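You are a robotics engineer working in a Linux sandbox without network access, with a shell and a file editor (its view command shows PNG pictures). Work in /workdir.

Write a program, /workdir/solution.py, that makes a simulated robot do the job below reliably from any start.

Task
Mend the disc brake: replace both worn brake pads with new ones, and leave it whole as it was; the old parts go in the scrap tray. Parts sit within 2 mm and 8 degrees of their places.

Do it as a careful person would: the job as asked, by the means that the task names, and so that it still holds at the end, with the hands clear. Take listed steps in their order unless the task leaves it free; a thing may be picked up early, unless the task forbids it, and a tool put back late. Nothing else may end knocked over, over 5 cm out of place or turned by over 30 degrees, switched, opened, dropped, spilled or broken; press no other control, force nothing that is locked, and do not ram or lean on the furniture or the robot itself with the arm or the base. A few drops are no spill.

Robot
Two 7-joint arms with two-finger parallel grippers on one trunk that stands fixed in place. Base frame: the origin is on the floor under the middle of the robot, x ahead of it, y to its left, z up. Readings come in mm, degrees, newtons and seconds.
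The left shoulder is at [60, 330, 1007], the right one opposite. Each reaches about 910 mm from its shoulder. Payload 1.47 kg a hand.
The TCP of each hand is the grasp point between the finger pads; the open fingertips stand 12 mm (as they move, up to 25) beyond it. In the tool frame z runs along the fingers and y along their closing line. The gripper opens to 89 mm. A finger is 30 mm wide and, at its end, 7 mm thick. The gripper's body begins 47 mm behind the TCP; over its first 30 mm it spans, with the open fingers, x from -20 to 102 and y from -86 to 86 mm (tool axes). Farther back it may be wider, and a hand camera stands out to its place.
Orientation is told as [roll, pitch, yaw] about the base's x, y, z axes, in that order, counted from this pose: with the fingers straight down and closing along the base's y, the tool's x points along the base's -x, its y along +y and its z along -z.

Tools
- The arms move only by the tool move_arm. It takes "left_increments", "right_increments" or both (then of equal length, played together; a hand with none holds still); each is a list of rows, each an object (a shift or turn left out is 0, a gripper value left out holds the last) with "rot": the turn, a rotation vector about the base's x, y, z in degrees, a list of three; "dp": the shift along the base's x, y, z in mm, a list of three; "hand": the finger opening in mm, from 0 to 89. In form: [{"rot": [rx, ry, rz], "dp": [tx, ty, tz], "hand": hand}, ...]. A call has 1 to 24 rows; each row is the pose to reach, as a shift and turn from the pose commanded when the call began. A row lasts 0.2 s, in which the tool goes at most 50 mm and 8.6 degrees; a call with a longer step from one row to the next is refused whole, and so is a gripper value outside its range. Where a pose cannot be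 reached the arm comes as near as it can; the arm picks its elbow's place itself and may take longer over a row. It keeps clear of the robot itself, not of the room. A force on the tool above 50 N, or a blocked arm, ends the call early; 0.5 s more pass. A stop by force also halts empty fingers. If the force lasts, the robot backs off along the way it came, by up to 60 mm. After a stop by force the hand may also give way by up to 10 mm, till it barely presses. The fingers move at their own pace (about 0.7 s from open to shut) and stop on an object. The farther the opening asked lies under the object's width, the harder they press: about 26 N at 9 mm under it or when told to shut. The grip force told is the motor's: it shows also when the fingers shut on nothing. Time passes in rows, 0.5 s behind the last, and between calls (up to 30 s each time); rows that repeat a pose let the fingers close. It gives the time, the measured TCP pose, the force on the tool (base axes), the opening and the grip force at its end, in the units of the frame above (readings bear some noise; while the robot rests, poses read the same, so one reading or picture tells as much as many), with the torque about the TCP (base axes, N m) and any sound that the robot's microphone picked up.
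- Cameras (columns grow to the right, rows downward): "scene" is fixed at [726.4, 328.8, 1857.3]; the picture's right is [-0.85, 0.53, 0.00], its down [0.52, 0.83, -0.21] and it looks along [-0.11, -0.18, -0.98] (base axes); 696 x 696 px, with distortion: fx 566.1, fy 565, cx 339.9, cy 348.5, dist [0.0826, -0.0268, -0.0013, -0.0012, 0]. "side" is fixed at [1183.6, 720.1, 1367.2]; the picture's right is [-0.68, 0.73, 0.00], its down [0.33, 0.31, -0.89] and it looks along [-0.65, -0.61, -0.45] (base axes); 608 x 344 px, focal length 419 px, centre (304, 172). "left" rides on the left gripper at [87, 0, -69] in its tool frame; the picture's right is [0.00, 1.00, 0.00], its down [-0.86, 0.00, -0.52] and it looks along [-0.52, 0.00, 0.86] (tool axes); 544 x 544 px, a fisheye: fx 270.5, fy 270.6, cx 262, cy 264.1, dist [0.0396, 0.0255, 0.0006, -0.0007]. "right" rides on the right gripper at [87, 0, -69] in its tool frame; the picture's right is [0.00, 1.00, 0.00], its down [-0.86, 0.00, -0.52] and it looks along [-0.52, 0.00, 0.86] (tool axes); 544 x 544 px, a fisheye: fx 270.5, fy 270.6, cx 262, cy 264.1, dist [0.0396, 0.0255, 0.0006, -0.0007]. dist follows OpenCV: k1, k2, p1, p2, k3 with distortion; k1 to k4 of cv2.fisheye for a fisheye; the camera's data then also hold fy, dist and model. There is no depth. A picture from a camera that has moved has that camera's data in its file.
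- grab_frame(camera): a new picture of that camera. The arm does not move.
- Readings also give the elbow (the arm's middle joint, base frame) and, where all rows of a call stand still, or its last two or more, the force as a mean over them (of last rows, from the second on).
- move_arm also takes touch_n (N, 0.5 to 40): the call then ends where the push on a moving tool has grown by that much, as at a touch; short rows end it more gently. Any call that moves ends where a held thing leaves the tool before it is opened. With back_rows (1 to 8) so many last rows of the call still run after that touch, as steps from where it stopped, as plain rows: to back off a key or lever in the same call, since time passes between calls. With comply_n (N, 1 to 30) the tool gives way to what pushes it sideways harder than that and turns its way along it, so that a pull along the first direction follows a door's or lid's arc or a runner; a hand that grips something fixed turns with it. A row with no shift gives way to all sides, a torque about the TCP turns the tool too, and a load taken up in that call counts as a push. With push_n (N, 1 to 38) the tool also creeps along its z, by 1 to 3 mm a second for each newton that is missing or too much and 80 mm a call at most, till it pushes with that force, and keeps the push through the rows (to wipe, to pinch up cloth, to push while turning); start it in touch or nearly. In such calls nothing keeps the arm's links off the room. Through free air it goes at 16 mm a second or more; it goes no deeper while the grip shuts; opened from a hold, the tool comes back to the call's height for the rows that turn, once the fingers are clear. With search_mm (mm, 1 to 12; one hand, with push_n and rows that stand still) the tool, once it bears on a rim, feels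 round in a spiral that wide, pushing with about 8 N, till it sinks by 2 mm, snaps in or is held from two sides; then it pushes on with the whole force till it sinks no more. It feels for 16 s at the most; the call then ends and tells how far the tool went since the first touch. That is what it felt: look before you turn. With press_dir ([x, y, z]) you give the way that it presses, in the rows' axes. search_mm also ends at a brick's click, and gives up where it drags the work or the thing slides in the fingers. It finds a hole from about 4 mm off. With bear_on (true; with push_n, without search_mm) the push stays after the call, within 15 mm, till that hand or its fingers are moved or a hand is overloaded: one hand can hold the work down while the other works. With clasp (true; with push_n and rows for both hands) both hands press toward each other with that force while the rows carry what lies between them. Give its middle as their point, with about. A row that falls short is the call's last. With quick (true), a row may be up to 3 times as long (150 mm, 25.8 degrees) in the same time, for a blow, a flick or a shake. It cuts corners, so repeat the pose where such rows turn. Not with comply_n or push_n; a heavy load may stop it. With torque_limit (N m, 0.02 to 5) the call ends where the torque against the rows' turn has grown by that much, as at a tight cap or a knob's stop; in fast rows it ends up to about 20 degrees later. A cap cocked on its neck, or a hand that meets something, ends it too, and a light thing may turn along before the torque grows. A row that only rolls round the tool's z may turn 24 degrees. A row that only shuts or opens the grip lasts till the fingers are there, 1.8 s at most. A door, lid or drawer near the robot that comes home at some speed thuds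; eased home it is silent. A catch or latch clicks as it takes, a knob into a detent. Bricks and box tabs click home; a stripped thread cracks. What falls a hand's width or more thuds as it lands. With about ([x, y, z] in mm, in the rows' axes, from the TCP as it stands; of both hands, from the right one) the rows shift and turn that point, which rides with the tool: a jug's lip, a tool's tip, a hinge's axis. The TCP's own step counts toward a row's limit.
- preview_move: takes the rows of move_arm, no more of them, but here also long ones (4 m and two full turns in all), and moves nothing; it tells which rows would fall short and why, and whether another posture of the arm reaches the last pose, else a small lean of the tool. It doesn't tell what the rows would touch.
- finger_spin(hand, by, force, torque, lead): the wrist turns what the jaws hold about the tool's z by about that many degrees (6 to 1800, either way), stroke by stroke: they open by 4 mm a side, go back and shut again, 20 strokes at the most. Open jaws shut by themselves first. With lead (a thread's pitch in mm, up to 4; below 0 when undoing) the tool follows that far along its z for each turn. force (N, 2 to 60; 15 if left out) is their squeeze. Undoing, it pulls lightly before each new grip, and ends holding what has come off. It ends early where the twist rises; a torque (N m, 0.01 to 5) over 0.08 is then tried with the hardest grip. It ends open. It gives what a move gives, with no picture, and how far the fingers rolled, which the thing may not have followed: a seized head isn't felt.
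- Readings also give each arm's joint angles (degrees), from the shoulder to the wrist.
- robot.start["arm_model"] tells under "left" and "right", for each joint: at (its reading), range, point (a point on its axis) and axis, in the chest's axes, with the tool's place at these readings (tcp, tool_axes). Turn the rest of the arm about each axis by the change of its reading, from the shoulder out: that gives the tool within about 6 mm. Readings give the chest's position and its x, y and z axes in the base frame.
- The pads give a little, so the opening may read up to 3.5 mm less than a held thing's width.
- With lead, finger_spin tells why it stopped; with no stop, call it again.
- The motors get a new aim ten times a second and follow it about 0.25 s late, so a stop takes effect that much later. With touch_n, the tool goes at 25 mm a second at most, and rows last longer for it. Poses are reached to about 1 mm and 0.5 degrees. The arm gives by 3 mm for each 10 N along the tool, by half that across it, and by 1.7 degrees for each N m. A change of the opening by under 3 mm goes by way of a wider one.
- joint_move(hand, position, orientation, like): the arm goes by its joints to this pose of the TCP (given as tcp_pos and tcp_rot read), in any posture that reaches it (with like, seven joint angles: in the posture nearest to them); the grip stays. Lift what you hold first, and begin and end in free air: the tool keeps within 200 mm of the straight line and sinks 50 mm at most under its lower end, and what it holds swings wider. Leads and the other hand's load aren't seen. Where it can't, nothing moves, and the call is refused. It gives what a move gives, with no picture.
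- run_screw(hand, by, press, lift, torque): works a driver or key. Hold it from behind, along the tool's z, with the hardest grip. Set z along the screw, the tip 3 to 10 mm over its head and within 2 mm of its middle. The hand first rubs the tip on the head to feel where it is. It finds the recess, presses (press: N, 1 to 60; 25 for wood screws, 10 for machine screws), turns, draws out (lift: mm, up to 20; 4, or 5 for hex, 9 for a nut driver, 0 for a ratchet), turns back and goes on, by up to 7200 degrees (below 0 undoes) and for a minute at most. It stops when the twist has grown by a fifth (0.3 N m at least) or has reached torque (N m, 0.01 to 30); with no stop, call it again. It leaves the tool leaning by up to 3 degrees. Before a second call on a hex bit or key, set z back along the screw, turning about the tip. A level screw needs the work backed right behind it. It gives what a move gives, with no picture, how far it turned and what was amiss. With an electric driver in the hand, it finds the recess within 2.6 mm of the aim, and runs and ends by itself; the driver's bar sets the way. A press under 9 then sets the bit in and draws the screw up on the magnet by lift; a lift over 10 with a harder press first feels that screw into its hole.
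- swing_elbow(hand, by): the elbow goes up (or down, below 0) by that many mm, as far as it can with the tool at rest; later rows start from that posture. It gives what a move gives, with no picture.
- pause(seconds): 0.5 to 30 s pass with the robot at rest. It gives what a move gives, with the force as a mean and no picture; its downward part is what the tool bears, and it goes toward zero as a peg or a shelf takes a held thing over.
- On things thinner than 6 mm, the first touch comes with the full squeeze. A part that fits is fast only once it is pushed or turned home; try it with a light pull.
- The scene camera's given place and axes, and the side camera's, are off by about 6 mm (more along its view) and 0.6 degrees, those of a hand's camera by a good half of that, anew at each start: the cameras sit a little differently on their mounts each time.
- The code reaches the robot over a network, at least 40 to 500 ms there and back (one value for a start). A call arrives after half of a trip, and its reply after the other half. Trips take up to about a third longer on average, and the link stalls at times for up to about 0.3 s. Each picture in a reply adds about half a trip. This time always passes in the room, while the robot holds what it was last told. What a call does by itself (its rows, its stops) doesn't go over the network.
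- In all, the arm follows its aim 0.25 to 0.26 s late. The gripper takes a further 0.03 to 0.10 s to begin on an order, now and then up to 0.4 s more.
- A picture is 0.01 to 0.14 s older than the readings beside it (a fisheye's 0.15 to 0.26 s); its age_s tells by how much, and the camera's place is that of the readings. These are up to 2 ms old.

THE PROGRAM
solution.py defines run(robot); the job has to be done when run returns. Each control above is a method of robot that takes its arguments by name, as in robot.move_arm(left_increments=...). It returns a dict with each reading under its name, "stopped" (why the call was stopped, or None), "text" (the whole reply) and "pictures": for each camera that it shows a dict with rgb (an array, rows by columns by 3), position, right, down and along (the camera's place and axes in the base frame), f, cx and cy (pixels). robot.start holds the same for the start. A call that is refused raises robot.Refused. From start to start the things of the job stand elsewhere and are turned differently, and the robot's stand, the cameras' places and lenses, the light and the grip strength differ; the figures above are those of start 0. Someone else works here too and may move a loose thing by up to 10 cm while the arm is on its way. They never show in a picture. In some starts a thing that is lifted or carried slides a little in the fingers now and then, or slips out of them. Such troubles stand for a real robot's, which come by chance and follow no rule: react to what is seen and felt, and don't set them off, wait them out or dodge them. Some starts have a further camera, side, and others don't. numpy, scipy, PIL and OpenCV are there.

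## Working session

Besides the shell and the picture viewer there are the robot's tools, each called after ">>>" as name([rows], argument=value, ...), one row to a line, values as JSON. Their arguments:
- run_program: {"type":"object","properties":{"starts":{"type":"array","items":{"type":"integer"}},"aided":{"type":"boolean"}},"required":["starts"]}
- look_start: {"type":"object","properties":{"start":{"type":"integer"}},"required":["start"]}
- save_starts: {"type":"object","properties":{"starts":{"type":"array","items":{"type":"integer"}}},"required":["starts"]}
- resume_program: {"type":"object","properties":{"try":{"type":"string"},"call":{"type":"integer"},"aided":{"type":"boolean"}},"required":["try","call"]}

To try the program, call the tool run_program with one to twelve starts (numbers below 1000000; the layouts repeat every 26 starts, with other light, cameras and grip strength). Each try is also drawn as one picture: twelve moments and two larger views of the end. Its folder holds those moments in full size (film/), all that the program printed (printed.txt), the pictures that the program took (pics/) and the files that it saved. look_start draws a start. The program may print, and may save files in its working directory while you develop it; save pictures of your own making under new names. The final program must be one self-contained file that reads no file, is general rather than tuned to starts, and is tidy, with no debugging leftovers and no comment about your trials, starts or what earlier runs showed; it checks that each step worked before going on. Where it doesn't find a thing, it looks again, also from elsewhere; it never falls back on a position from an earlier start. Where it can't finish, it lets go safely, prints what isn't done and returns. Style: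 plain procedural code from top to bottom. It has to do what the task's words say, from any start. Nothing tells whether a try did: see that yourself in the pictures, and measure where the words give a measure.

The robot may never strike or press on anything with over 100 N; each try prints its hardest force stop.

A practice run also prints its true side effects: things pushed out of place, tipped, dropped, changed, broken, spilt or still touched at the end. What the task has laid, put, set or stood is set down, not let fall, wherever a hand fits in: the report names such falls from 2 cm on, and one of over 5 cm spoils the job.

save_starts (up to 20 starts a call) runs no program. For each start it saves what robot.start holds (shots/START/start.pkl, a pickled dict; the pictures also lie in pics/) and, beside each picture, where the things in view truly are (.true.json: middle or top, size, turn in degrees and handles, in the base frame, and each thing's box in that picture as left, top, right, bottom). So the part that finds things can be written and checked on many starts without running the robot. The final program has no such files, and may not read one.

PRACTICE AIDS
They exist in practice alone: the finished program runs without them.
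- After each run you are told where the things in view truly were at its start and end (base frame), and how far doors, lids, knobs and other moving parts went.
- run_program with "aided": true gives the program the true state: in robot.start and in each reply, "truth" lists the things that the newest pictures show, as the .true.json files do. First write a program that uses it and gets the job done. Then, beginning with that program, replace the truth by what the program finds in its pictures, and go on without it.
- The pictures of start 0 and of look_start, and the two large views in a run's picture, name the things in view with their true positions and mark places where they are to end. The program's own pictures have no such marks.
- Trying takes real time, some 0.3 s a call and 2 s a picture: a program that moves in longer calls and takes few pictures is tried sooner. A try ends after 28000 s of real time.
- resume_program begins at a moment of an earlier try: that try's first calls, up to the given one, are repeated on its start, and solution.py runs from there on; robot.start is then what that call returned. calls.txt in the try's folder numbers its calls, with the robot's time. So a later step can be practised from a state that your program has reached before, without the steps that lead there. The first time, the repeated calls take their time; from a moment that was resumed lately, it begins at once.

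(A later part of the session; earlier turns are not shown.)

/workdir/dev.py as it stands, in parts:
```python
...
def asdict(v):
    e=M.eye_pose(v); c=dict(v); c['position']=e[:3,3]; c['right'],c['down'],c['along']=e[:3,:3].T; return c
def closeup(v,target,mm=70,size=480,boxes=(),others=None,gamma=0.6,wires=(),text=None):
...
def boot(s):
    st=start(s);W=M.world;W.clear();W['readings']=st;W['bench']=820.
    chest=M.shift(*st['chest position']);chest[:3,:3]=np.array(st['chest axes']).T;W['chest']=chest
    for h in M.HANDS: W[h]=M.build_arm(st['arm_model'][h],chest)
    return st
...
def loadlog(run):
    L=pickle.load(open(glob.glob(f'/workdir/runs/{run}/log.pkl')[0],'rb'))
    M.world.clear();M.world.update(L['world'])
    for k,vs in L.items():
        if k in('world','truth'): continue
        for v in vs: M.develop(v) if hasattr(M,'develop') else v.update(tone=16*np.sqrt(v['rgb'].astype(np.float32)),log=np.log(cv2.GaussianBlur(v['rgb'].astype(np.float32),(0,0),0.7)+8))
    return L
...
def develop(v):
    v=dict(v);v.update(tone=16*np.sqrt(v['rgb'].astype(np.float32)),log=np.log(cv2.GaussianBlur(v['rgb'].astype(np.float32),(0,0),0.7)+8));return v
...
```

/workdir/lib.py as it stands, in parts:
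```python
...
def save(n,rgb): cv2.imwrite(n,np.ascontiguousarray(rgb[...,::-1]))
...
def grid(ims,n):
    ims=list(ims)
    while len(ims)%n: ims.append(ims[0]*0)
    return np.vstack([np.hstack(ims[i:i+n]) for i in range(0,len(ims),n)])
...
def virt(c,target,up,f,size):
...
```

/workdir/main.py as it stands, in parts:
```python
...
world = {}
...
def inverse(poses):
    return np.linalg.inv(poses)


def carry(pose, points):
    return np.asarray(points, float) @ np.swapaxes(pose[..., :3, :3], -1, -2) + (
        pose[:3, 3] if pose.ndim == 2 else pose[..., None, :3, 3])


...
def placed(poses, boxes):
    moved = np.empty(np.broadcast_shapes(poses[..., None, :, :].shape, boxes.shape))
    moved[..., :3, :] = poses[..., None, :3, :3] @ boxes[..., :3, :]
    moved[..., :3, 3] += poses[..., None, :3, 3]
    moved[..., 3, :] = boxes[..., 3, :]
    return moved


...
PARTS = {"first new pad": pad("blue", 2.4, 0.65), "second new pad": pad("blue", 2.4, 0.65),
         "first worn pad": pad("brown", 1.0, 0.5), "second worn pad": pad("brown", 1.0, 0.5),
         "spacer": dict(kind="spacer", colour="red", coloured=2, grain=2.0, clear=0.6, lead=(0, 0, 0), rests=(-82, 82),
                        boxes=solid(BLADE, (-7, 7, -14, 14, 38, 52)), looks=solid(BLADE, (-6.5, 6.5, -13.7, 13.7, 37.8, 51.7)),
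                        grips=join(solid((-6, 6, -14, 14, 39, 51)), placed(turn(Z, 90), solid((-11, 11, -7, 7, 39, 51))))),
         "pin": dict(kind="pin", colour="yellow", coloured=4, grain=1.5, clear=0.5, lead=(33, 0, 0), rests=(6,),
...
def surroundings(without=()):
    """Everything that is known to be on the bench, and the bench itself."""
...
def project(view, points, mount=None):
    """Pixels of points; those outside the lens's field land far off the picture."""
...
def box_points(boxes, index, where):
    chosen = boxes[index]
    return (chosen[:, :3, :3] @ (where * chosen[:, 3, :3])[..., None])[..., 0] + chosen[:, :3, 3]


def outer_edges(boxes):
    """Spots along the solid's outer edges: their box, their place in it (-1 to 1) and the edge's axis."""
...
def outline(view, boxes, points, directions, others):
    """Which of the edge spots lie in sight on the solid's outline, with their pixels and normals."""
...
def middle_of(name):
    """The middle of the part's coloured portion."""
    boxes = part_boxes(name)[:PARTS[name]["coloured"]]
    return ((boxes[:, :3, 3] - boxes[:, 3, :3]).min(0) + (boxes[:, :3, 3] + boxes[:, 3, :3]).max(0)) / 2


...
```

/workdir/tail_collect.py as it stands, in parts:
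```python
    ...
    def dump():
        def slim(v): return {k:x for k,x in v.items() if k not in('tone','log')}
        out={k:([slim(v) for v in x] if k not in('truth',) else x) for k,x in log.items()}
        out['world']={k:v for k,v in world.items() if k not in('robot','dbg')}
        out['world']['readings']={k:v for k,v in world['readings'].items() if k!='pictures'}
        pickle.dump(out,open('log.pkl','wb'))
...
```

View /workdir/v/a.png

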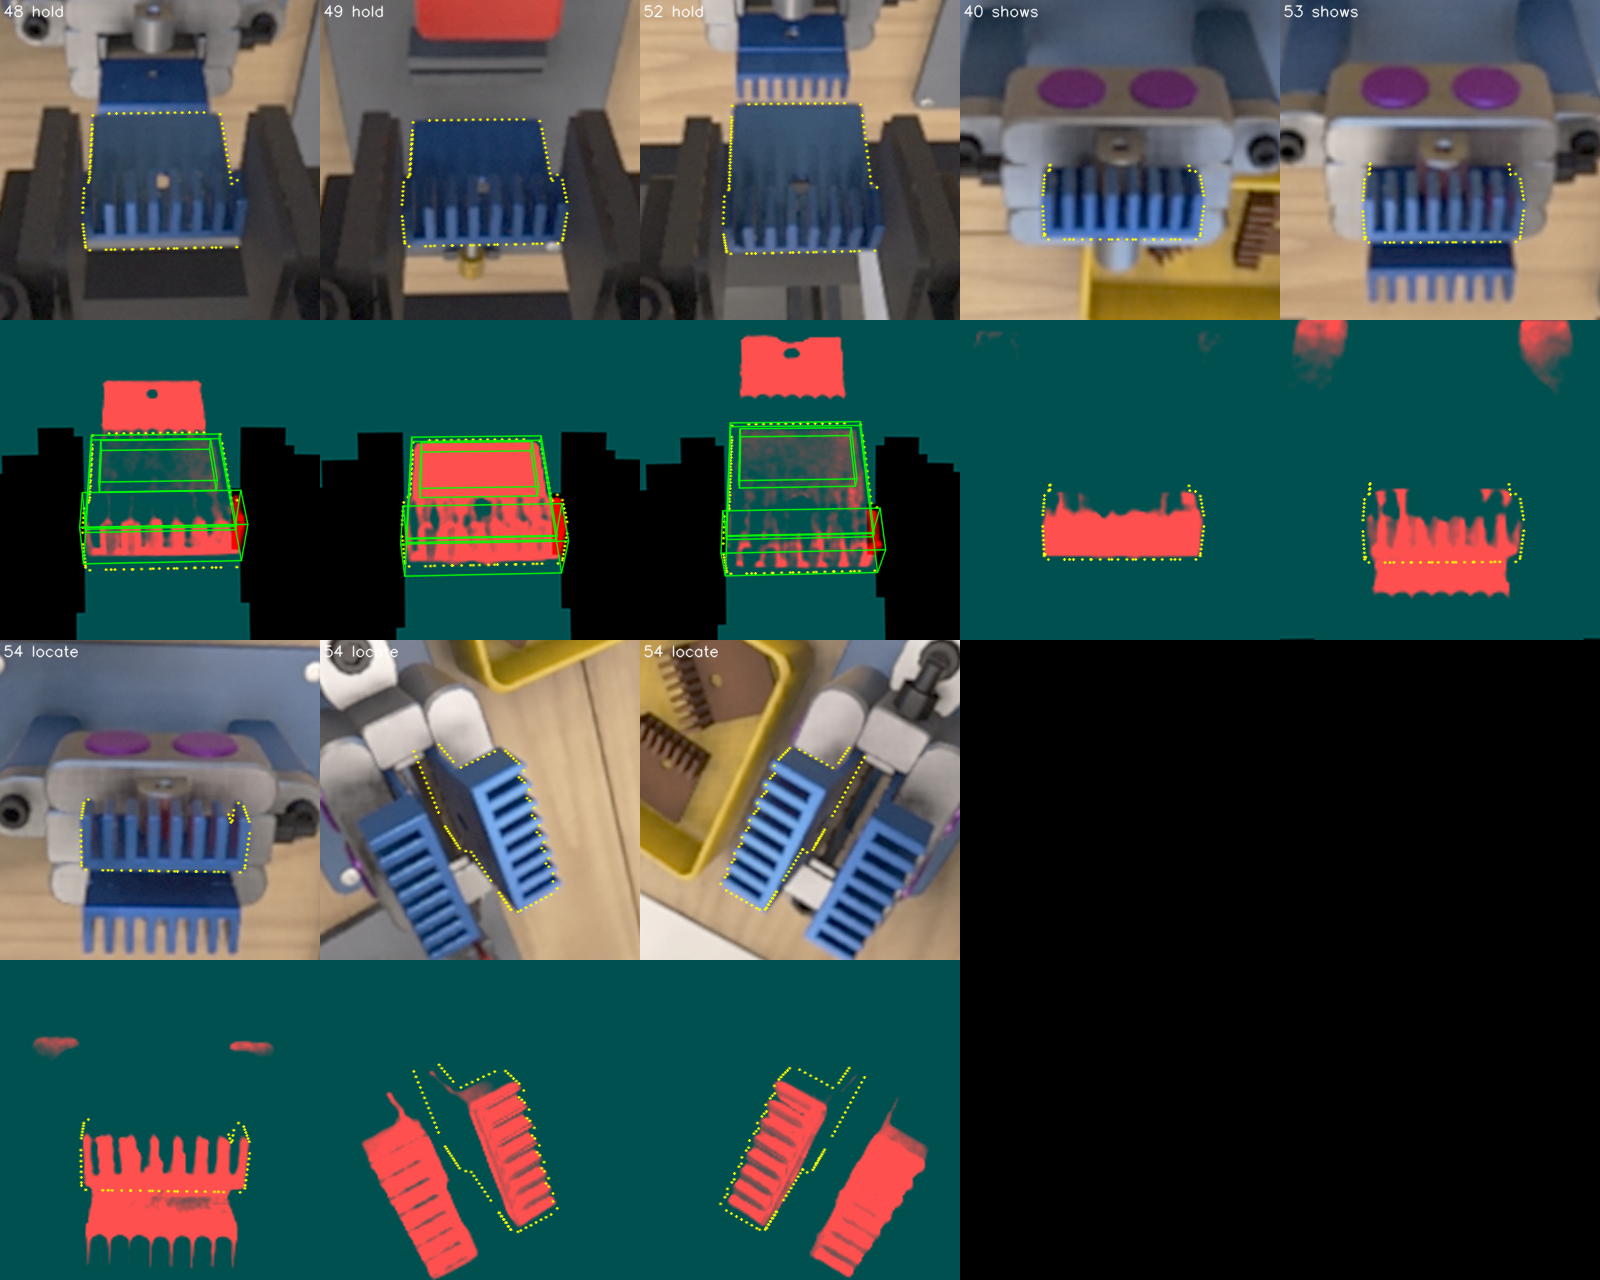

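```bash
cd /workdir; for s in 55 66 74; do echo == $s; grep -v -E "^ *[0-9.]+ +slide.*[0-9]  $" runs/025_start$s/printed.txt | cut -c1-135 | awk '!/locate spacer/' | sed -E 's/ +/ /g; s/ x\[[^]]*\]//; s/ w [0-9.]+ [0-9.]+//'; done
```

```text
== 55
CAL 34 34 0.102 [ 4.98 1.31 2.17 -0.23 -0.21 0.21 -0.69 0.02 0.3 0. -0.03 -0.01 -0.09]
 50.3 SURVEY left [660. 49.41 820.3 ] [('tray', array([97., 17.])), ('bottle', array([ 211., -147.])), ('leaflet', array([-94., 343
 71.0 locate first new pad [ 107.66 -136.19 4.78] z[-0.95 0.29 -0.1 ] q0.98 cpu2
 89.0 locate second new pad [-112.1 -193.02 3.85] z[0.68 0.72 0.15] q0.91 cpu2
 89.0 PLAN pin -> rack left g0 th0f b2 a10 [-133.03 -124.79 22.1 ] z[0. 0. 1.] cpu0
 101.6 shows pin 0.72
 113.1 slide [-72.79 -0.15 117.3 ] err [ 0.71 -0.15 -0.49] F [ 0.5 0.6 -0.3] 20 heard: pop
 118.0 hold pin [ 0. -0.32 -0.23] rot0.0 lead [-0. 0.32 0.24] q0.65 q0 0.64 cpu1
 124.9 slide [-147.56 -124.6 47.4 ] err [0.86 0.16 5. ] F [ 0. -0.2 0.3] 3.5 T
 129.6 slide [-147.56 -125. 44.9 ] err [ 0.86 -0.24 2.5 ] F [-0.2 -1. 0.1] 3.75 T
 147.0 locate pin [-132.48 -125.67 21.26] z[-0.01 -0.91 0.42] q0.84 cpu7
 147.0 PLAN spacer -> rack left g0 th0f b4 a0 [ 4.77 -125.01 8.1 ] z[0. 0. 1.] cpu0
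 159.9 shows spacer 0.92
 177.8 hold spacer [-0.11 -0.71 -0.01] rot-0.3 lead [-0.37 0.71 0.02] q1.09 q0 1.09 cpu1
 186.2 slide [ 5.94 -125.38 74.9 ] err [ 0.46 -0.36 2.9 ] F [ 0.5 -0.7 1.5] 3.5 T
 203.9 PLAN first worn pad -> tray left g0 th-30 b8 a7 [141.28 22.49 5.13] z[-0.7 -0.09 0.71] cpu1
 213.3 shows first worn pad 0.50
 233.7 hold first worn pad [-0.1 0.13 0.29] rot0.7 lead [ 0.2 -0.11 0.11] q1.18 q0 1.17 cpu1
 240.9 slide [100.95 18.05 41. ] err [0.43 0.7 5.03] F [-0.1 0.4 1. ] 2.5 T
 264.6 locate first worn pad [146.33 23.71 5.71] z[-0.94 -0.13 0.32] q1.27 cpu2
 264.6 PLAN second worn pad -> tray left g0 th30f b6 a-7 [81.62 14.97 4. ] z[-0.7 -0.09 0.71] cpu2
 279.8 shows second worn pad 0.61
 300.0 hold second worn pad [0.4 0.11 0.15] rot-0.9 lead [-0.03 -0.11 -0.28] q1.30 q0 1.27 cpu1
 307.2 slide [60.77 12.71 53.7 ] err [0.12 0.38 5.99] F [ 0.2 -1.1 0.6] 2.5 T
 329.5 locate second worn pad [88.64 16.68 5.94] z[-0.99 -0.14 -0.03] q1.11 cpu2
 329.5 PLAN first new pad -> bench left g2 th90f b4 a0 [-71.32 5.91 3.92] z[-0.86 -0.5 -0.09] cpu5
 341.5 shows first new pad 0.86
 357.0 hold first new pad [ 1.53 -0.81 -1.2 ] rot1.1 lead [-1.62 1. 0.92] q1.08 q0 0.94 cpu1
 363.8 slide [-111.38 -4.68 29.2 ] err [-0.68 -0.13 6.66] F [-0.3 0.2 -0.5] 2.5 T
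 383.5 locate first new pad [-71.86 5.78 4.06] z[-0.86 -0.51 -0.08] q0.94 cpu2
 383.5 PLAN first new pad -> rack left g0 th45f b4 a-10 [ -40.03 -124.94 8.3 ] z[0. 0. 1.] cpu0
 393.8 shows first new pad 0.91
 411.5 hold first new pad [-1.53 -0.11 2.24] rot1.0 lead [ 2.15 -0.12 -0.72] q0.93 q0 0.89 cpu1
 419.1 slide [ -67.46 -125.23 52.5 ] err [-0.19 -0.33 2.55] F [-0.6 -0.2 0. ] 3.5 T
 438.4 locate first new pad [ -40.95 -125.95 7.95] z[-0. 0. 1.] q0.80 cpu2
 438.4 PLAN first new pad -> brake left g5 th0 b0 a5 [-4.2 0. 70. ] z[0. 0. 1.] cpu1
 447.1 shows first new pad 0.97
 462.6 hold first new pad [-0.55 0. 1.21] rot3.5 lead [ 1.25 0. -0.83] q0.77 q0 0.76 cpu1
 472.2 slide [ -7.39 0.28 138. ] err [ 0.55 0.28 19.64] F [-1.1 -0.5 -0.2] 3.5 T
 479.3 slide [ -8.49 0.08 120.5 ] err [-0.55 0.08 2.14] F [-1.5 0.1 0.2] 3.75 T
 487.1 shows first new pad 0.43
 487.1 PLAN second new pad -> bench left g1 th90f b4 a-4 [-71.32 5.91 3.92] z[-0.86 -0.5 -0.09] cpu5
 499.0 shows second new pad 0.97
 515.1 hold second new pad [0.08 0.16 0.24] rot-1.3 lead [ 0.21 -0.01 -0.14] q0.98 q0 0.98 cpu1
 522.1 slide [-107.45 -11.37 30.5 ] err [-0.42 -0.35 6.97] F [-0.5 0.3 0.4] 2.5 T
 542.5 locate second new pad [-71.55 5.33 4.13] z[-0.86 -0.5 -0.08] q0.93 cpu2
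 542.5 PLAN second new pad -> rack left g0 th45f b4 a-10 [ -40.03 -124.94 8.3 ] z[0. 0. 1.] cpu0
 553.0 shows second new pad 0.93
 570.9 hold second new pad [-0.56 -0.15 0.5 ] rot1.0 lead [ 0.22 -0.15 -0.21] q1.19 q0 1.15 cpu1
 576.7 slide [ -69.86 -124.44 65. ] err [-0.79 0.46 14.39] F [-0.8 0.5 1.7] 3.5 T
 581.0 slide [ -69.26 -125.13 65. ] err [-0.19 -0.24 14.39] F [ 0.6 -1.1 1. ] 3.75 T
 587.4 slide [ -68.26 -124.23 52.8 ] err [0.36 0.66 2.19] F [-0.3 -0.2 1.3] 4.0 T
 606.5 locate second new pad [ -41. -125.01 7.96] z[-0. 0. 1.] q0.78 cpu2
 606.5 PLAN second new pad -> brake left g0 th0f b13 a-7 [ 4.2 0. 70. ] z[0. 0. 1.] cpu1
 618.1 shows second new pad 0.94
 635.9 hold second new pad [-0.62 0.01 1.35] rot-2.5 lead [-1.88 -0.01 -0.76] q1.21 q0 1.21 cpu1
 646.8 slide [ 17.71 -0.23 134.6 ] err [ 0.38 -0.23 17.96] F [ 2.7 1.4 -1.9] 3.5 T
 651.9 slide [ 17.41 -0.24 131.2 ] err [ 0.08 -0.24 14.56] F [ 1.8 -0.2 0.5] 3.75 T
 656.6 slide [ 17.81 0.17 130.5 ] err [ 0.44 0.28 13.86] F [ 0.6 0.2 -0.6] 3.75 T
 660.9 slide [ 17.71 0.57 130.4 ] err [-0.21 0.68 13.76] F [-0.1 0.6 -0.1] 4.0 T
 665.9 slide [ 17.81 0.47 128.1 ] err [ 0.99 0.58 11.46] F [ 1.6 -0.2 0.2] 4.25 T
 670.5 slide [ 17.71 0.37 127.3 ] err [ 0.39 0.19 10.66] F [-0.1 0.5 0.5] 3.75 T
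 674.9 slide [ 17.71 0.57 128.2 ] err [-0.16 0.39 11.56] F [ 0.8 0.6 -0.5] 4.0 T
 679.4 slide [ 17.71 -0.03 127.1 ] err [ 0.95 -0.21 10.46] F [0.4 0.7 0. ] 4.25 T
 684.5 slide [ 17.31 -0.24 124.4 ] err [-0. 0.19 7.76] F [-1. 1.4 0.3] 4.5 T
 688.9 slide [ 17.51 -0.14 123.9 ] err [0.2 0.2 7.26] F [ 0.5 0. -0.3] 3.75 T
 693.4 slide [ 17.71 -0.03 123.1 ] err [-0.15 0.3 6.46] F [0.7 0.9 0.3] 4.0 T
 706.2 shows second new pad -0.09
 706.2 PLAN spacer -> brake left g0 th0 b4 a-0 [-0. 0. 74.] z[0. 0. 1.] cpu1
 712.3 shows spacer 0.86
 727.8 hold spacer [ 1.95 1.43 -1.17] rot-2.3 lead [ 0.1 -1.43 1.21] q0.70 q0 0.54 cpu1
 747.2 shows spacer 0.76
 747.2 PLAN pin -> brake left g0 th0f b2 a10 [-17.5 0. 95. ] z[0. 0. 1.] cpu0
 753.4 shows pin 0.57
 766.5 hold pin [0. 0.01 0.02] rot0.0 lead [-0. -0.01 -0.02] q0.44 q0 0.43 cpu1
 774.9 slide [-52.79 0.32 118. ] err [-21.61 0.32 -0.1 ] F [ 1.7 0.8 -0.3] 3.5 T
 794.5 stands out pin 1.0
The brake has its new pads, and the worn ones are in the scrap tray.
END 797.6
== 66
CAL 35 35 0.118 [-0.72 -0.63 -0.22 -0.13 0.02 -0.4 2.24 -0.32 -0.13 0.66 -0.05 -0.08 -0.09]
 39.5 SURVEY right [600.51 -40.2 819.87] [('tray', array([-115., 137.])), ('bottle', array([ 206., -144.])), ('leaflet', array([-16.
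 55.4 locate first new pad [-80.78 -98.07 9.11] z[0.86 0.39 0.32] q1.03 cpu2
 70.6 locate second new pad [-33.7 62.47 13.49] z[ 0.23 0.92 -0.33] q1.02 cpu2
 70.6 PLAN pin -> rack right g0 th0f b2 a10 [-133.05 -124.86 22.1 ] z[0. 0. 1.] cpu0
 80.0 shows pin 0.78
 90.1 slide [-73.51 0.08 116.53] err [-0.01 0.08 -1.26] F [-0.3 -0.5 -0.5] 20 heard: pop
 94.6 hold pin [ 0. -0.24 -0.16] rot0.0 lead [-0. 0.24 0.16] q0.90 q0 0.90 cpu1
 102.0 slide [-148.15 -125.23 44.53] err [ 0.61 -0.4 2.2 ] F [ 0.8 -0.7 0.5] 3.5 T
 116.1 locate pin [-132.83 -124.98 22.04] z[-0.04 -0.04 1. ] q1.02 cpu7
 116.1 PLAN spacer -> rack right g0 th0f b4 a0 [ 4.75 -125.08 8.1 ] z[0. 0. 1.] cpu0
 128.4 shows spacer 0.95
 143.9 hold spacer [-0.07 0.21 -0.11] rot4.0 lead [ 3.16 -0.2 0.29] q0.93 q0 0.88 cpu1
 148.2 slide [ 7.05 -125.31 95.13] err [ 1.76 -0.22 22.77] F [0.9 0.3 0.7] 3.5 T
 151.8 slide [ 5.25 -125.11 95.33] err [-0.04 -0.02 22.97] F [0.4 0.2 1. ] 3.75 T
 155.4 slide [ 4.75 -125.21 95.13] err [-0.09 -0.12 22.77] F [0.2 0.6 0.4] 4.0 T
 159.1 slide [ 5.85 -125.21 95.13] err [ 0.11 -0.12 22.77] F [-0.6 0.2 0.1] 4.25 T
 162.6 slide [ 4.25 -125.2 95.03] err [-0.14 -0.12 22.67] F [-0.8 -0.1 0.1] 4.5 T
 166.3 slide [ 6.85 -125.41 95.33] err [ 0.66 -0.32 22.97] F [-0.1 -0.5 0.6] 4.75 T
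 170.0 slide [ 5.25 -125.21 95.03] err [-0.04 -0.12 22.67] F [ 0.4 -0.5 0.2] 5.0 T
 173.8 slide [ 6.05 -125.41 95.13] err [ 1.21 -0.32 22.77] F [-1.1 0.4 0.5] 5.25 T
 177.5 slide [ 6.35 -124.71 95.13] err [ 0.61 0.38 22.77] F [-0.1 -0.8 -0.5] 5.5 T
 181.1 slide [ 5.35 -125.21 95.03] err [ 0.96 -0.12 22.67] F [ 0.8 -0.2 1.2] 5.75 T
 184.9 slide [ 6.95 -125.11 95.33] err [ 0.76 -0.02 22.97] F [-0. -0.1 0.4] 6.0 T
 188.8 slide [ 4.55 -125. 95.03] err [ 0.61 0.08 22.67] F [-0.3 -0.8 0.5] 6.25 T
 192.5 slide [ 7.35 -125.01 95.13] err [ 0.71 0.08 22.77] F [-0.7 -0.3 0.5] 6.5 T
Setback: the spacer did not go into its place
 196.1 PLAN spacer -> rack right g0 th4f b3 a1 [ 4.75 -125.08 8.1 ] z[0. 0. 1.] cpu0
 198.1 hold spacer [ 0.84 -0.67 -1.04] rot-4.6 lead [-2.88 0.68 1.06] q0.95 q0 0.74 cpu1
 202.3 slide [ 2.05 -124.6 95.13] err [-0.79 0.48 23.77] F [ 0.4 0.6 -0.2] 3.5 T
 209.1 slide [ 3.55 -125. 75.33] err [0.71 0.08 3.97] F [ 0.1 -0. 1.2] 3.75 T
 212.8 slide [ 3.55 -125. 75.33] err [0.36 0.04 3.97] F [0.5 0.2 0.3] 3.75 T
 216.3 slide [ 3.55 -125.4 75.23] err [ 0.81 -0.36 3.87] F [ 0.2 -0.1 0.3] 4.0 T
 219.9 slide [ 4.15 -124.2 75.43] err [0.51 0.84 4.07] F [-0.4 -0.4 0.8] 4.25 T
 223.7 slide [ 3.15 -124.1 75.13] err [0.86 0.94 3.77] F [ 1.2 -0.2 0.8] 4.5 T
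 238.5 PLAN first worn pad -> tray right g0 th-15 b11 a7 [-115.54 182.02 5.13] z[ 0. -0.71 0.71] cpu1
 253.9 shows first worn pad 0.51
 270.0 hold first worn pad [0.11 0.26 0.51] rot1.1 lead [0.26 0.62 0.28] q0.89 q0 0.89 cpu1
 276.3 slide [-115.95 138.13 35.93] err [-0.63 0.18 5.59] F [-0.1 0.3 1.4] 2.5 T
 293.6 locate first worn pad [-115.78 187.27 4.61] z[ 0. -0.94 0.34] q0.96 cpu2
 293.6 PLAN second worn pad -> tray right g0 th30f b8 a-0 [-115.12 95.79 4.12] z[-0. 0.87 0.5 ] cpu2
 304.1 shows second worn pad 0.64
 325.0 hold second worn pad [-0.28 -0.11 0.21] rot-0.4 lead [ 0.1 0.28 -0.52] q1.29 q0 1.28 cpu1
 331.3 slide [-115.56 134.93 42.33] err [-0.25 0.5 6.08] F [-0.5 -0.7 0.6] 2.5 T
 347.3 locate second worn pad [-115.31 93.62 5.47] z[-0.01 1. -0.04] q1.26 cpu2
 347.3 PLAN first new pad -> bench left g5 th-135f b1 a-10 [-171.62 -4.81 1.64] z[ 0.96 -0. 0.29] cpu7
 372.0 shows first new pad 0.90
 384.2 hold first new pad [ 1.21 -0.03 -1.52] rot-0.9 lead [-1.04 0.03 2.2 ] q0.82 q0 0.74 cpu1
 390.0 slide [-163.91 -4.32 28.33] err [0.37 0.5 6.89] F [ 0.5 0.3 -0.9] 2.5 T
 414.8 locate first new pad [-171.06 -4.6 1.21] z[0.95 0. 0.31] q0.92 cpu2
 414.8 PLAN first new pad -> rack right g0 th-45 b4 a-7 [ -39.25 -125.01 8.3 ] z[0. 0. 1.] cpu0
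 425.2 shows first new pad 0.80
 440.3 hold first new pad [-0.3 0.2 1.25] rot-1.1 lead [ 1.74 0.2 -0.67] q0.92 q0 0.80 cpu1
 444.6 slide [ -52.35 -124.04 70.73] err [ 0.49 0.95 18.68] F [-0.8 0.1 1. ] 3.5 T
 448.1 slide [ -52.05 -124.24 70.73] err [ 0.79 0.75 18.68] F [-0.9 1. -0.4] 3.75 T
 454.3 slide [ -53.45 -124.94 55.03] err [-0.16 0.05 2.98] F [0.4 0.9 1.2] 4.0 T
 468.6 locate first new pad [ -39.34 -125.13 8.44] z[0.03 0. 1. ] q1.10 cpu2
 468.6 PLAN first new pad -> brake right g5 th0f b0 a-5 [ 4.2 -0. 70. ] z[0. 0. 1.] cpu1
 476.8 shows first new pad 0.90
 489.6 hold first new pad [-1.33 0.1 1.13] rot0.2 lead [-1.25 -0.1 -1.14] q1.07 q0 1.03 cpu1
 502.2 slide [ 10.19 -0.31 118.33] err [ 0.19 -0.31 3.1 ] F [-0.2 -0.2 -0.5] 3.5 T
 508.3 shows first new pad 0.12
 508.3 PLAN second new pad -> bench right g0 th105 b2 a-4 [-131.32 -15.56 3.92] z[-0.86 0.5 -0.09] cpu4
 517.8 shows second new pad 0.89
 529.0 slide [-21.16 136.42 83.83] err [ 1.34 -0.95 -1.93] F [-0.5 -0.4 0.7] 10 stopped in row 12 (right hand): the hel
Setback: the second new pad did not come away in the fingers
 545.0 locate second new pad [-33.95 125.08 4.36] z[ 0.18 0.98 -0.09] q1.17 cpu2
 545.0 PLAN second new pad -> bench right g1 th90 b4 a4 [-160.54 13.73 3.92] z[ 0.5 -0.86 -0.09] cpu5
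 559.7 shows second new pad 0.87
 575.0 hold second new pad [0.72 0.04 0.43] rot-1.2 lead [ 0.49 0.29 -0.5 ] q1.02 q0 0.98 cpu1
 581.0 slide [-143.63 -23.04 28.33] err [ 0.12 -1.17 6.51] F [0.8 0.7 0.9] 2.5 T
 596.9 locate second new pad [-160.12 12.92 3.58] z[ 0.5 -0.86 -0.08] q1.19 cpu2
 596.9 PLAN second new pad -> rack right g0 th45f b4 a-10 [ -40.05 -125.01 8.3 ] z[0. 0. 1.] cpu0
 605.3 shows second new pad 0.93
 620.8 hold second new pad [0.75 0.08 4.02] rot0.8 lead [ 1.89 0.06 -3.56] q0.86 q0 0.82 cpu1
 627.5 slide [ -69.65 -124.72 56.53] err [0.9 0.24 3.08] F [0.7 0.2 0.4] 3.5 T
 642.0 locate second new pad [ -39.01 -124.95 8.6 ] z[-0.08 0. 1. ] q1.07 cpu2
 642.0 PLAN second new pad -> brake right g0 th0 b11 a7 [-4.2 -0. 70. ] z[0. 0. 1.] cpu1
 649.4 shows second new pad 0.89
 662.4 hold second new pad [-0.18 0.2 0.17] rot-0.7 lead [-0.58 -0.2 -0.33] q0.67 q0 0.67 cpu1
 675.0 slide [-17.31 0.32 121.73] err [-0.12 0.32 2.74] F [0.1 0.1 0.3] 3.5 T
 681.1 shows second new pad -0.11
 681.1 PLAN spacer -> brake right g0 th0f b4 a0 [-0. -0. 74.] z[0. 0. 1.] cpu1
 685.5 shows spacer 0.87
 698.2 hold spacer [-1.85 -0.23 1.77] rot0.3 lead [-1.58 0.23 -1.77] q0.93 q0 0.93 cpu1
 709.7 slide [ 0.19 0.6 141.13] err [0.02 0.6 2.97] F [-0.6 -0.2 1.1] 3.5 T
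 715.6 shows spacer 0.69
 715.6 PLAN pin -> brake right g0 th0f b2 a10 [-17.5 -0. 95. ] z[0. 0. 1.] cpu0
 720.5 shows pin 0.63
 731.1 hold pin [-0. -0.22 -0.08] rot0.0 lead [0. 0.22 0.08] q0.90 q0 0.86 cpu1
 738.5 slide [-54.21 0.36 117.03] err [-22.49 0.36 -0.4 ] F [ 1.9 0.3 -1. ] 3.5 T
 743.7 slide [-33.91 0.34 116.73] err [-4.69 0.34 -0.7 ] F [-9.6 -2.4 2.5] 12 heard: snap
 750.1 stands out pin 0.0
The brake has its new pads, and the worn ones are in the scrap tray.
END 755.5
== 74
CAL 33 32 0.126 [-1.52 0.26 -3.53 -0.01 -0.17 0.18 1.12 2.27 -0.1 -1.47 0.14 0.03 -0.08]
 45.0 SURVEY right [ 466.83 -466.78 819.9 ] [('tray', array([-116., 22.])), ('bottle', array([ 206., -137.])), ('leaflet', array([-
 60.6 locate first new pad [-119.19 -190.21 6.19] z[0.75 0.65 0.12] q1.07 cpu2
 80.2 locate second new pad [ 70.41 100.16 3.84] z[ 0.13 -0.99 -0.08] q1.07 cpu2
 80.2 PLAN pin -> rack right g0 th0 b2 a-10 [-132.86 -124.79 22.1 ] z[0. 0. 1.] cpu0
 91.8 shows pin 0.71
 102.7 slide [-73.29 -0.03 117.7 ] err [ 0.21 -0.03 -0.09] F [ 0.4 -0.1 -0.4] 20 heard: pop
 107.2 hold pin [ 0. 0.44 -1.22] rot-0.0 lead [0. 0.44 1.22] q0.35 q0 0.34 cpu1
 114.5 slide [-150.2 -125. 44.5] err [-0.45 -0.24 2. ] F [ 0.8 -0.7 -0.2] 3.5 T
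 129.8 locate pin [-132.78 -124.85 22.59] z[-0.02 -0.04 1. ] q1.09 cpu7
 129.8 PLAN spacer -> rack right g0 th0f b4 a0 [ 4.94 -124.98 8.1 ] z[0. 0. 1.] cpu0
 143.1 shows spacer 0.94
 159.0 hold spacer [-0.28 -0.4 0.22] rot-1.0 lead [-1.08 0.41 -0.22] q0.98 q0 0.96 cpu1
 166.8 slide [ 4.79 -124.8 74.5 ] err [0.17 0.18 2.8 ] F [-0.1 0.5 -0.4] 3.5 T
 182.9 PLAN first worn pad -> tray right g0 th15f b8 a-7 [-152.16 33.72 4. ] z[ 0.71 -0.02 0.71] cpu2
 201.3 shows first worn pad 0.15
 220.3 hold first worn pad [-0.18 0.17 0.86] rot-0.5 lead [ 0.02 0.18 -0.96] q1.19 q0 1.18 cpu1
 226.4 slide [-127.92 33.56 52.3 ] err [-0.07 0.52 6.07] F [-0.8 0.1 0.3] 2.5 T
 244.2 locate first worn pad [-160.74 32.95 5.05] z[ 1. -0.04 -0.03] q0.90 cpu2
 244.2 PLAN second worn pad -> tray right g0 th30f b8 a-0 [-78.88 10.46 4. ] z[-0.71 0.02 0.71] cpu1
 252.7 shows second worn pad 0.60
 271.6 hold second worn pad [-0.42 0.04 0.38] rot-0.8 lead [-0.72 -0.03 -0.78] q1.19 q0 1.16 cpu1
 277.8 slide [-105.9 10.89 50.6 ] err [-0.71 -0.3 6.08] F [0.5 0.4 0.4] 2.5 T
 294.3 locate second worn pad [-75.45 9.91 5.32] z[-1. 0.02 -0.03] q1.10 cpu2
 294.3 PLAN first new pad -> bench right g0 th105 b4 a-7 [129.75 79.25 3.92] z[ 0.96 0.26 -0.09] cpu5
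 309.4 shows first new pad 0.92
 324.2 hold first new pad [ 0.3 -0.29 0.09] rot0.7 lead [ 0.29 0.38 -0.61] q1.05 q0 0.99 cpu1
 330.9 slide [169.42 90.09 29.3 ] err [0.07 0.17 7.06] F [0.2 0.5 0. ] 2.5 T
 346.8 locate first new pad [130.26 80.15 5.62] z[ 0.96 0.25 -0.12] q1.13 cpu2
 346.8 PLAN first new pad -> rack right g0 th45f b4 a-10 [ -83.86 -124.86 8.3 ] z[0. 0. 1.] cpu0
 355.9 shows first new pad 0.91
 371.2 hold first new pad [-1.68 0.07 2.13] rot-1.2 lead [ 3.32 0.06 -0.03] q0.94 q0 0.92 cpu1
 375.9 slide [-111.52 -125.02 66.3 ] err [-0.17 -0.2 16.82] F [-0.1 -0.1 1.2] 3.5 T
 382.1 slide [-111.88 -124.53 51.6 ] err [-0.52 0.29 2.12] F [0.7 0.1 0. ] 3.75 T
 402.8 locate first new pad [ -84.14 -122.9 8.7 ] z[-0.04 -0.04 1. ] q0.84 cpu2
 402.8 PLAN first new pad -> brake right g0 th0 b8 a-0 [-4.2 0. 70. ] z[0. 0. 1.] cpu1
 410.1 shows first new pad 0.92
 422.8 hold first new pad [ 0.4 -0.09 -0.02] rot1.8 lead [1.48 0.09 0.25] q0.55 q0 0.55 cpu1
 434.5 slide [-11.27 0.55 124.7 ] err [-0.5 0.55 3.26] F [-0.8 0.1 0.2] 3.5 T
 441.0 shows first new pad 0.39
 441.0 PLAN second new pad -> bench right g1 th90 b4 a0 [129.71 49.25 3.92] z[ 0.96 0.26 -0.09] cpu4
 449.6 shows second new pad 0.93
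 463.6 hold second new pad [-0.71 0.06 0.19] rot0.6 lead [ 0.2 -0.59 -0.19] q1.15 q0 1.11 cpu1
 469.6 slide [167.69 59.89 29.5 ] err [-0.03 0.46 6.35] F [ 0.4 -0.6 -0.1] 2.5 T
 486.6 locate second new pad [129.47 49.36 3.44] z[ 0.96 0.27 -0.06] q0.96 cpu2
 486.6 PLAN second new pad -> rack right g0 th45f b4 a-10 [ -83.86 -124.86 8.3 ] z[0. 0. 1.] cpu0
 495.1 shows second new pad 0.92
 510.8 hold second new pad [-3. 0.28 2.71] rot4.4 lead [ 1.64 0.28 -0.74] q0.76 q0 0.66 cpu1
 516.5 slide [-111.38 -124.6 64.6 ] err [ 0.02 0.22 14.52] F [-0.1 0.1 -0.5] 3.5 T
 520.4 slide [-111.38 -124.31 64.8 ] err [ 0.02 0.5 14.72] F [0.6 0.1 0.9] 3.75 T
 526.0 slide [-111.03 -124.38 52.6 ] err [-0.07 0.43 2.52] F [-0. 0.1 0.8] 4.0 T
 547.4 locate second new pad [ -83.35 -123.21 8.39] z[-0.05 -0.03 1. ] q0.87 cpu2
 547.4 PLAN second new pad -> brake right g0 th0f b8 a-7 [ 4.2 0. 70. ] z[0. 0. 1.] cpu1
 556.7 shows second new pad 0.92
 572.7 hold second new pad [-0.67 0.26 -0.12] rot6.6 lead [ 3.26 -0.26 -1.01] q0.86 q0 0.79 cpu1
 582.3 slide [ 21.32 0.52 140.5 ] err [ 2.31 0.52 20.22] F [-0.4 -0.1 1.1] 3.5 T
 585.9 slide [ 19.41 0.3 140.6 ] err [ 0.4 0.3 20.32] F [ 0.4 0.1 -0.5] 3.75 T
 589.3 slide [ 19.41 0.02 140.7 ] err [-0.15 0.02 20.42] F [-0.3 0.1 -0.3] 4.0 T
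 593.2 slide [ 18.35 0.09 140.5 ] err [-0.11 0.09 20.22] F [-0.3 0.3 0.4] 4.25 T
 596.8 slide [ 18.64 -0.9 140.8 ] err [-0.38 -0.3 20.52] F [-0.4 0.6 -0.3] 4.5 T
 600.8 slide [ 18.71 0.44 140.4 ] err [-0.31 -0.16 20.12] F [0.5 0.2 0.5] 4.75 T
 604.1 slide [ 19.56 0.02 140.8 ] err [ 0.54 0.02 20.52] F [ 0.6 -1.4 0.6] 5.0 T
 608.1 slide [ 19.84 -0.54 140.9 ] err [ 0.27 -0.54 20.62] F [-0.6 0.1 1.1] 5.25 T
 612.1 slide [ 18.92 0.37 140.5 ] err [ 0.45 0.37 20.22] F [0.8 0.5 0.4] 5.5 T
 616.1 slide [ 19.06 -0.33 140.7 ] err [ 0.04 0.27 20.42] F [-0. 1.3 0.6] 5.75 T
 620.3 slide [ 19.27 0.87 140.5 ] err [ 0.26 0.27 20.22] F [0.3 0.3 0.6] 6.0 T
 624.1 slide [ 18.35 -0.48 140.8 ] err [-0.11 0.12 20.52] F [-0.2 0.2 0.1] 6.25 T
 628.2 slide [ 20.33 -0.19 140.4 ] err [ 0.77 -0.79 20.12] F [ 0.5 -0.5 0.7] 6.5 T
 632.2 slide [ 19.27 -0.26 141. ] err [-0.29 0.34 20.72] F [ 0.4 -0.4 0.6] 6.75 T
 636.2 slide [ 19.13 0.87 140.5 ] err [ 0.66 0.27 20.22] F [-0.3 0.4 1.2] 7.0 T
 640.2 slide [ 18.14 0.16 140.4 ] err [ 0.22 0.16 20.12] F [-0.1 -0.4 0.1] 7.25 T
 644.3 slide [ 21.18 -0.33 139.5 ] err [ 1.07 -0.33 19.22] F [-0.3 0.1 -0.1] 7.5 T
 648.3 slide [ 19.62 1.51 140.6 ] err [ 0.61 0.31 20.32] F [-0.4 0.8 1.5] 7.75 T
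 652.4 slide [ 19.49 -0.9 141. ] err [ 0.47 0.3 20.72] F [0.2 0.9 1.2] 8.0 T
 656.7 slide [ 20.76 1.79 140.5 ] err [ 0.64 1.19 20.22] F [0.8 0.3 0.4] 8 T
 660.7 slide [ 18.07 -0.19 141. ] err [ 0.15 0.41 20.72] F [ 0.6 -0.1 1.1] 8 T
Setback: the second new pad did not go into its place
 665.6 PLAN second new pad -> rack right g0 th7f b8 a-7 [ -83.86 -124.86 8.3 ] z[0. 0. 1.] cpu0
 671.4 hold second new pad [-0.74 0.18 3.47] rot-4.7 lead [ 3.8 0.15 -2.23] q1.03 q0 0.96 cpu1
 676.2 slide [ -97.24 -125.57 76.1 ] err [ 0.7 -0.73 13.95] F [-0.6 -0.1 0.6] 3.5 T
 679.9 slide [ -97.74 -125.07 76.1 ] err [ 0.2 -0.24 13.95] F [-0.6 -0.4 0.4] 3.75 T
 683.6 slide [ -97.31 -124.93 76. ] err [ 0.18 -0.1 13.85] F [-0.1 -0.6 0.4] 4.0 T
 687.1 slide [ -97.88 -125.36 76. ] err [ 0.51 -0.52 13.85] F [ 0.1 0.8 -0.2] 4.25 T
 692.9 slide [ -96.53 -125.29 64. ] err [ 0.5 -0.45 1.85] F [0.2 0.2 0.4] 4.5 T
 710.4 locate second new pad [ -82.98 -125.46 8.23] z[-0.05 0.01 1. ] q0.97 cpu2
 710.4 PLAN second new pad -> brake right g0 th0f b11 a-7 [ 4.2 0. 70. ] z[0. 0. 1.] cpu1
 721.8 shows second new pad 0.95
 736.9 hold second new pad [-0.31 0.15 0.94] rot-0.5 lead [-0.61 -0.15 -0.81] q1.18 q0 1.09 cpu1
 748.8 slide [ 16.8 -0.19 122.3 ] err [-0.07 -0.19 3.74] F [-0.6 -0.1 -0.1] 3.5 T
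 755.1 shows second new pad -0.26
 765.8 locate second new pad [ 4.51 -0.06 70.89] z[-0.01 -0.01 1. ] q0.27 cpu2
 765.8 locate second new pad [ 6.53 1.46 70.52] z[-0.06 -0.05 1. ] q0.27 cpu3
 765.8 locate second new pad [ 4.56 0.03 70.82] z[-0.01 -0.01 1. ] q0.26 cpu2
 765.8 locate second new pad [ 4.3 -0.38 70.74] z[ 0. -0. 1.] q0.27 cpu2
 810.6 locate second new pad [ 5.44 -0.4 71.01] z[-0.03 0. 1. ] q0.49 cpu2
 810.6 locate second new pad [ 3.84 -0.44 71.11] z[0.01 0. 1. ] q0.48 cpu3
 810.6 locate second new pad [ 2.5 -0.15 71.23] z[ 0.05 -0. 1. ] q0.53 cpu3
 810.6 locate second new pad [ 3.05 -0.61 71.16] z[0.03 0.01 1. ] q0.54 cpu2
 810.6 PLAN spacer -> brake right g0 th0 b4 a-0 [-0. 0. 74.] z[0. 0. 1.] cpu0
 830.0 shows spacer 0.89
 843.2 hold spacer [-1.39 -0.27 1.48] rot-1.3 lead [-2.43 0.28 -1.46] q1.01 q0 0.92 cpu1
 854.7 slide [ 0.61 -0.43 140.6 ] err [-0.42 -0.43 1.38] F [0.4 0.3 1. ] 3.5 T
 861.2 shows spacer 0.81
 861.2 PLAN pin -> brake right g0 th0 b2 a-10 [-17.5 0. 95. ] z[0. 0. 1.] cpu0
 868.0 shows pin 0.71
 879.8 hold pin [-0. 0.71 -0.19] rot-0.0 lead [0. 0.71 0.19] q0.63 q0 0.32 cpu1
 888.9 slide [-48.19 0.22 117.5 ] err [-17.17 0.22 0.2 ] F [-0.6 0.4 -0.1] 3.5 T
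 893.4 slide [-33.19 -0.47 117.6 ] err [-4.68 -0.47 0.3 ] F [-8.6 0.7 -0.2] 12 heard: snap
 900.2 stands out pin 1.0
The brake has its new pads, and the worn ones are in the scrap tray.
END 903.2
```

```bash
cd /workdir; export OMP_NUM_THREADS=1; cat > t40.py <<'E'
from dev import *
import sys,copy
# collect hold entries
H=[]
for run in sorted(glob.glob('runs/02[4-9]_*')+glob.glob('runs/0[3-9]*_*')):
    try: L=pickle.load(open(run+'/log.pkl','rb'))
    except Exception: continue
    for i,e in enumerate(L['log']):
        if e['kind']=='hold': H.append(dict(e,run=run[5:],i=i))
pickle.dump(H,open('holds.pkl','wb'))
for k,e in enumerate(H): print(k,e['run'][9:],e['name'].replace('second ','2').replace('first ','1'),'t%.0f'%e['world']['readings']['t'],end=' | ')
E
python3 t40.py
```

```text
0 6 pin t100 | 1 6 spacer t150 | 2 6 1worn pad t201 | 3 6 2worn pad t258 | 4 6 1new pad t316 | 5 6 1new pad t367 | 6 6 1new pad t414 | 7 6 2new pad t462 | 8 6 2new pad t524 | 9 6 spacer t568 | 10 6 pin t603 | 11 55 pin t118 | 12 55 spacer t178 | 13 55 1worn pad t234 | 14 55 2worn pad t300 | 15 55 1new pad t357 | 16 55 1new pad t412 | 17 55 1new pad t463 | 18 55 2new pad t515 | 19 55 2new pad t571 | 20 55 2new pad t636 | 21 55 spacer t728 | 22 55 pin t766 | 23 60 pin t98 | 24 60 spacer t151 | 25 60 1worn pad t206 | 26 60 2worn pad t261 | 27 60 1new pad t318 | 28 60 1new pad t360 | 29 60 1new pad t409 | 30 60 1new pad t516 | 31 60 1new pad t564 | 32 60 1new pad t609 | 33 60 1new pad t657 | 34 60 1new pad t704 | 35 60 2new pad t744 | 36 60 2new pad t795 | 37 60 2new pad t846 | 38 60 2new pad t943 | 39 60 2new pad t990 | 40 66 pin t95 | 41 66 spacer t144 | 42 66 spacer t198 | 43 66 1worn pad t270 | 44 66 2worn pad t325 | 45 66 1new pad t384 | 46 66 1new pad t440 | 47 66 1new pad t490 | 48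 66 2new pad t575 | 49 66 2new pad t621 | 50 66 2new pad t662 | 51 66 spacer t698 | 52 66 pin t731 | 53 74 pin t107 | 54 74 spacer t159 | 55 74 1worn pad t220 | 56 74 2worn pad t272 | 57 74 1new pad t324 | 58 74 1new pad t371 | 59 74 1new pad t423 | 60 74 2new pad t464 | 61 74 2new pad t511 | 62 74 2new pad t573 | 63 74 2new pad t671 | 64 74 2new pad t737 | 65 74 spacer t843 | 66 74 pin t880 | 
```

```bash
cd /workdir; export OMP_NUM_THREADS=1; cat > t41.py <<'E'
from dev import *
import sys
H=pickle.load(open('holds.pkl','rb'))
def dots(im,v,c,mm,size,b,col,others):
    cc=asdict(v);d=np.linalg.norm(cc['position']-c);w=lib.virt(cc,c,-cc['down'],size*d/mm,(size,size))
    i,wh,ax=M.outer_edges(b);P=M.box_points(b,i,wh);P=P[M.outline(v,b,P,b[i,:3,ax],others)[0]]
    for u in lib.project(w,P): cv2.circle(im,(int(u[0]*8),int(u[1]*8)),9,col,-1,cv2.LINE_AA,3)
ims=[]
for k in map(int,sys.argv[1:]):
    e=H[k];M.world.clear();M.world.update(e['world']);v=develop(e['views'][0]);n=e['name'];h=v['camera']
    P0=v['tool']@M.inverse(M.world[h]['grasp']['tool']);c=M.carry(P0,M.middle_of(n)+(8*M.X if n=='pin' else 0))
    im=closeup(v,c,60,400,text=str(k));o=M.surroundings([n])
    dots(im,v,c,60,400,M.placed(P0,M.PARTS[n]['looks']),(0,255,0),o);dots(im,v,c,60,400,M.placed(e['pose'],M.PARTS[n]['looks']),(255,255,0),o)
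    ims.append(im)
save('v/a.png',grid(ims,4))
E
python3 t41.py 41 42 21 65 62 20 17 59
```

```text
(no output)
```

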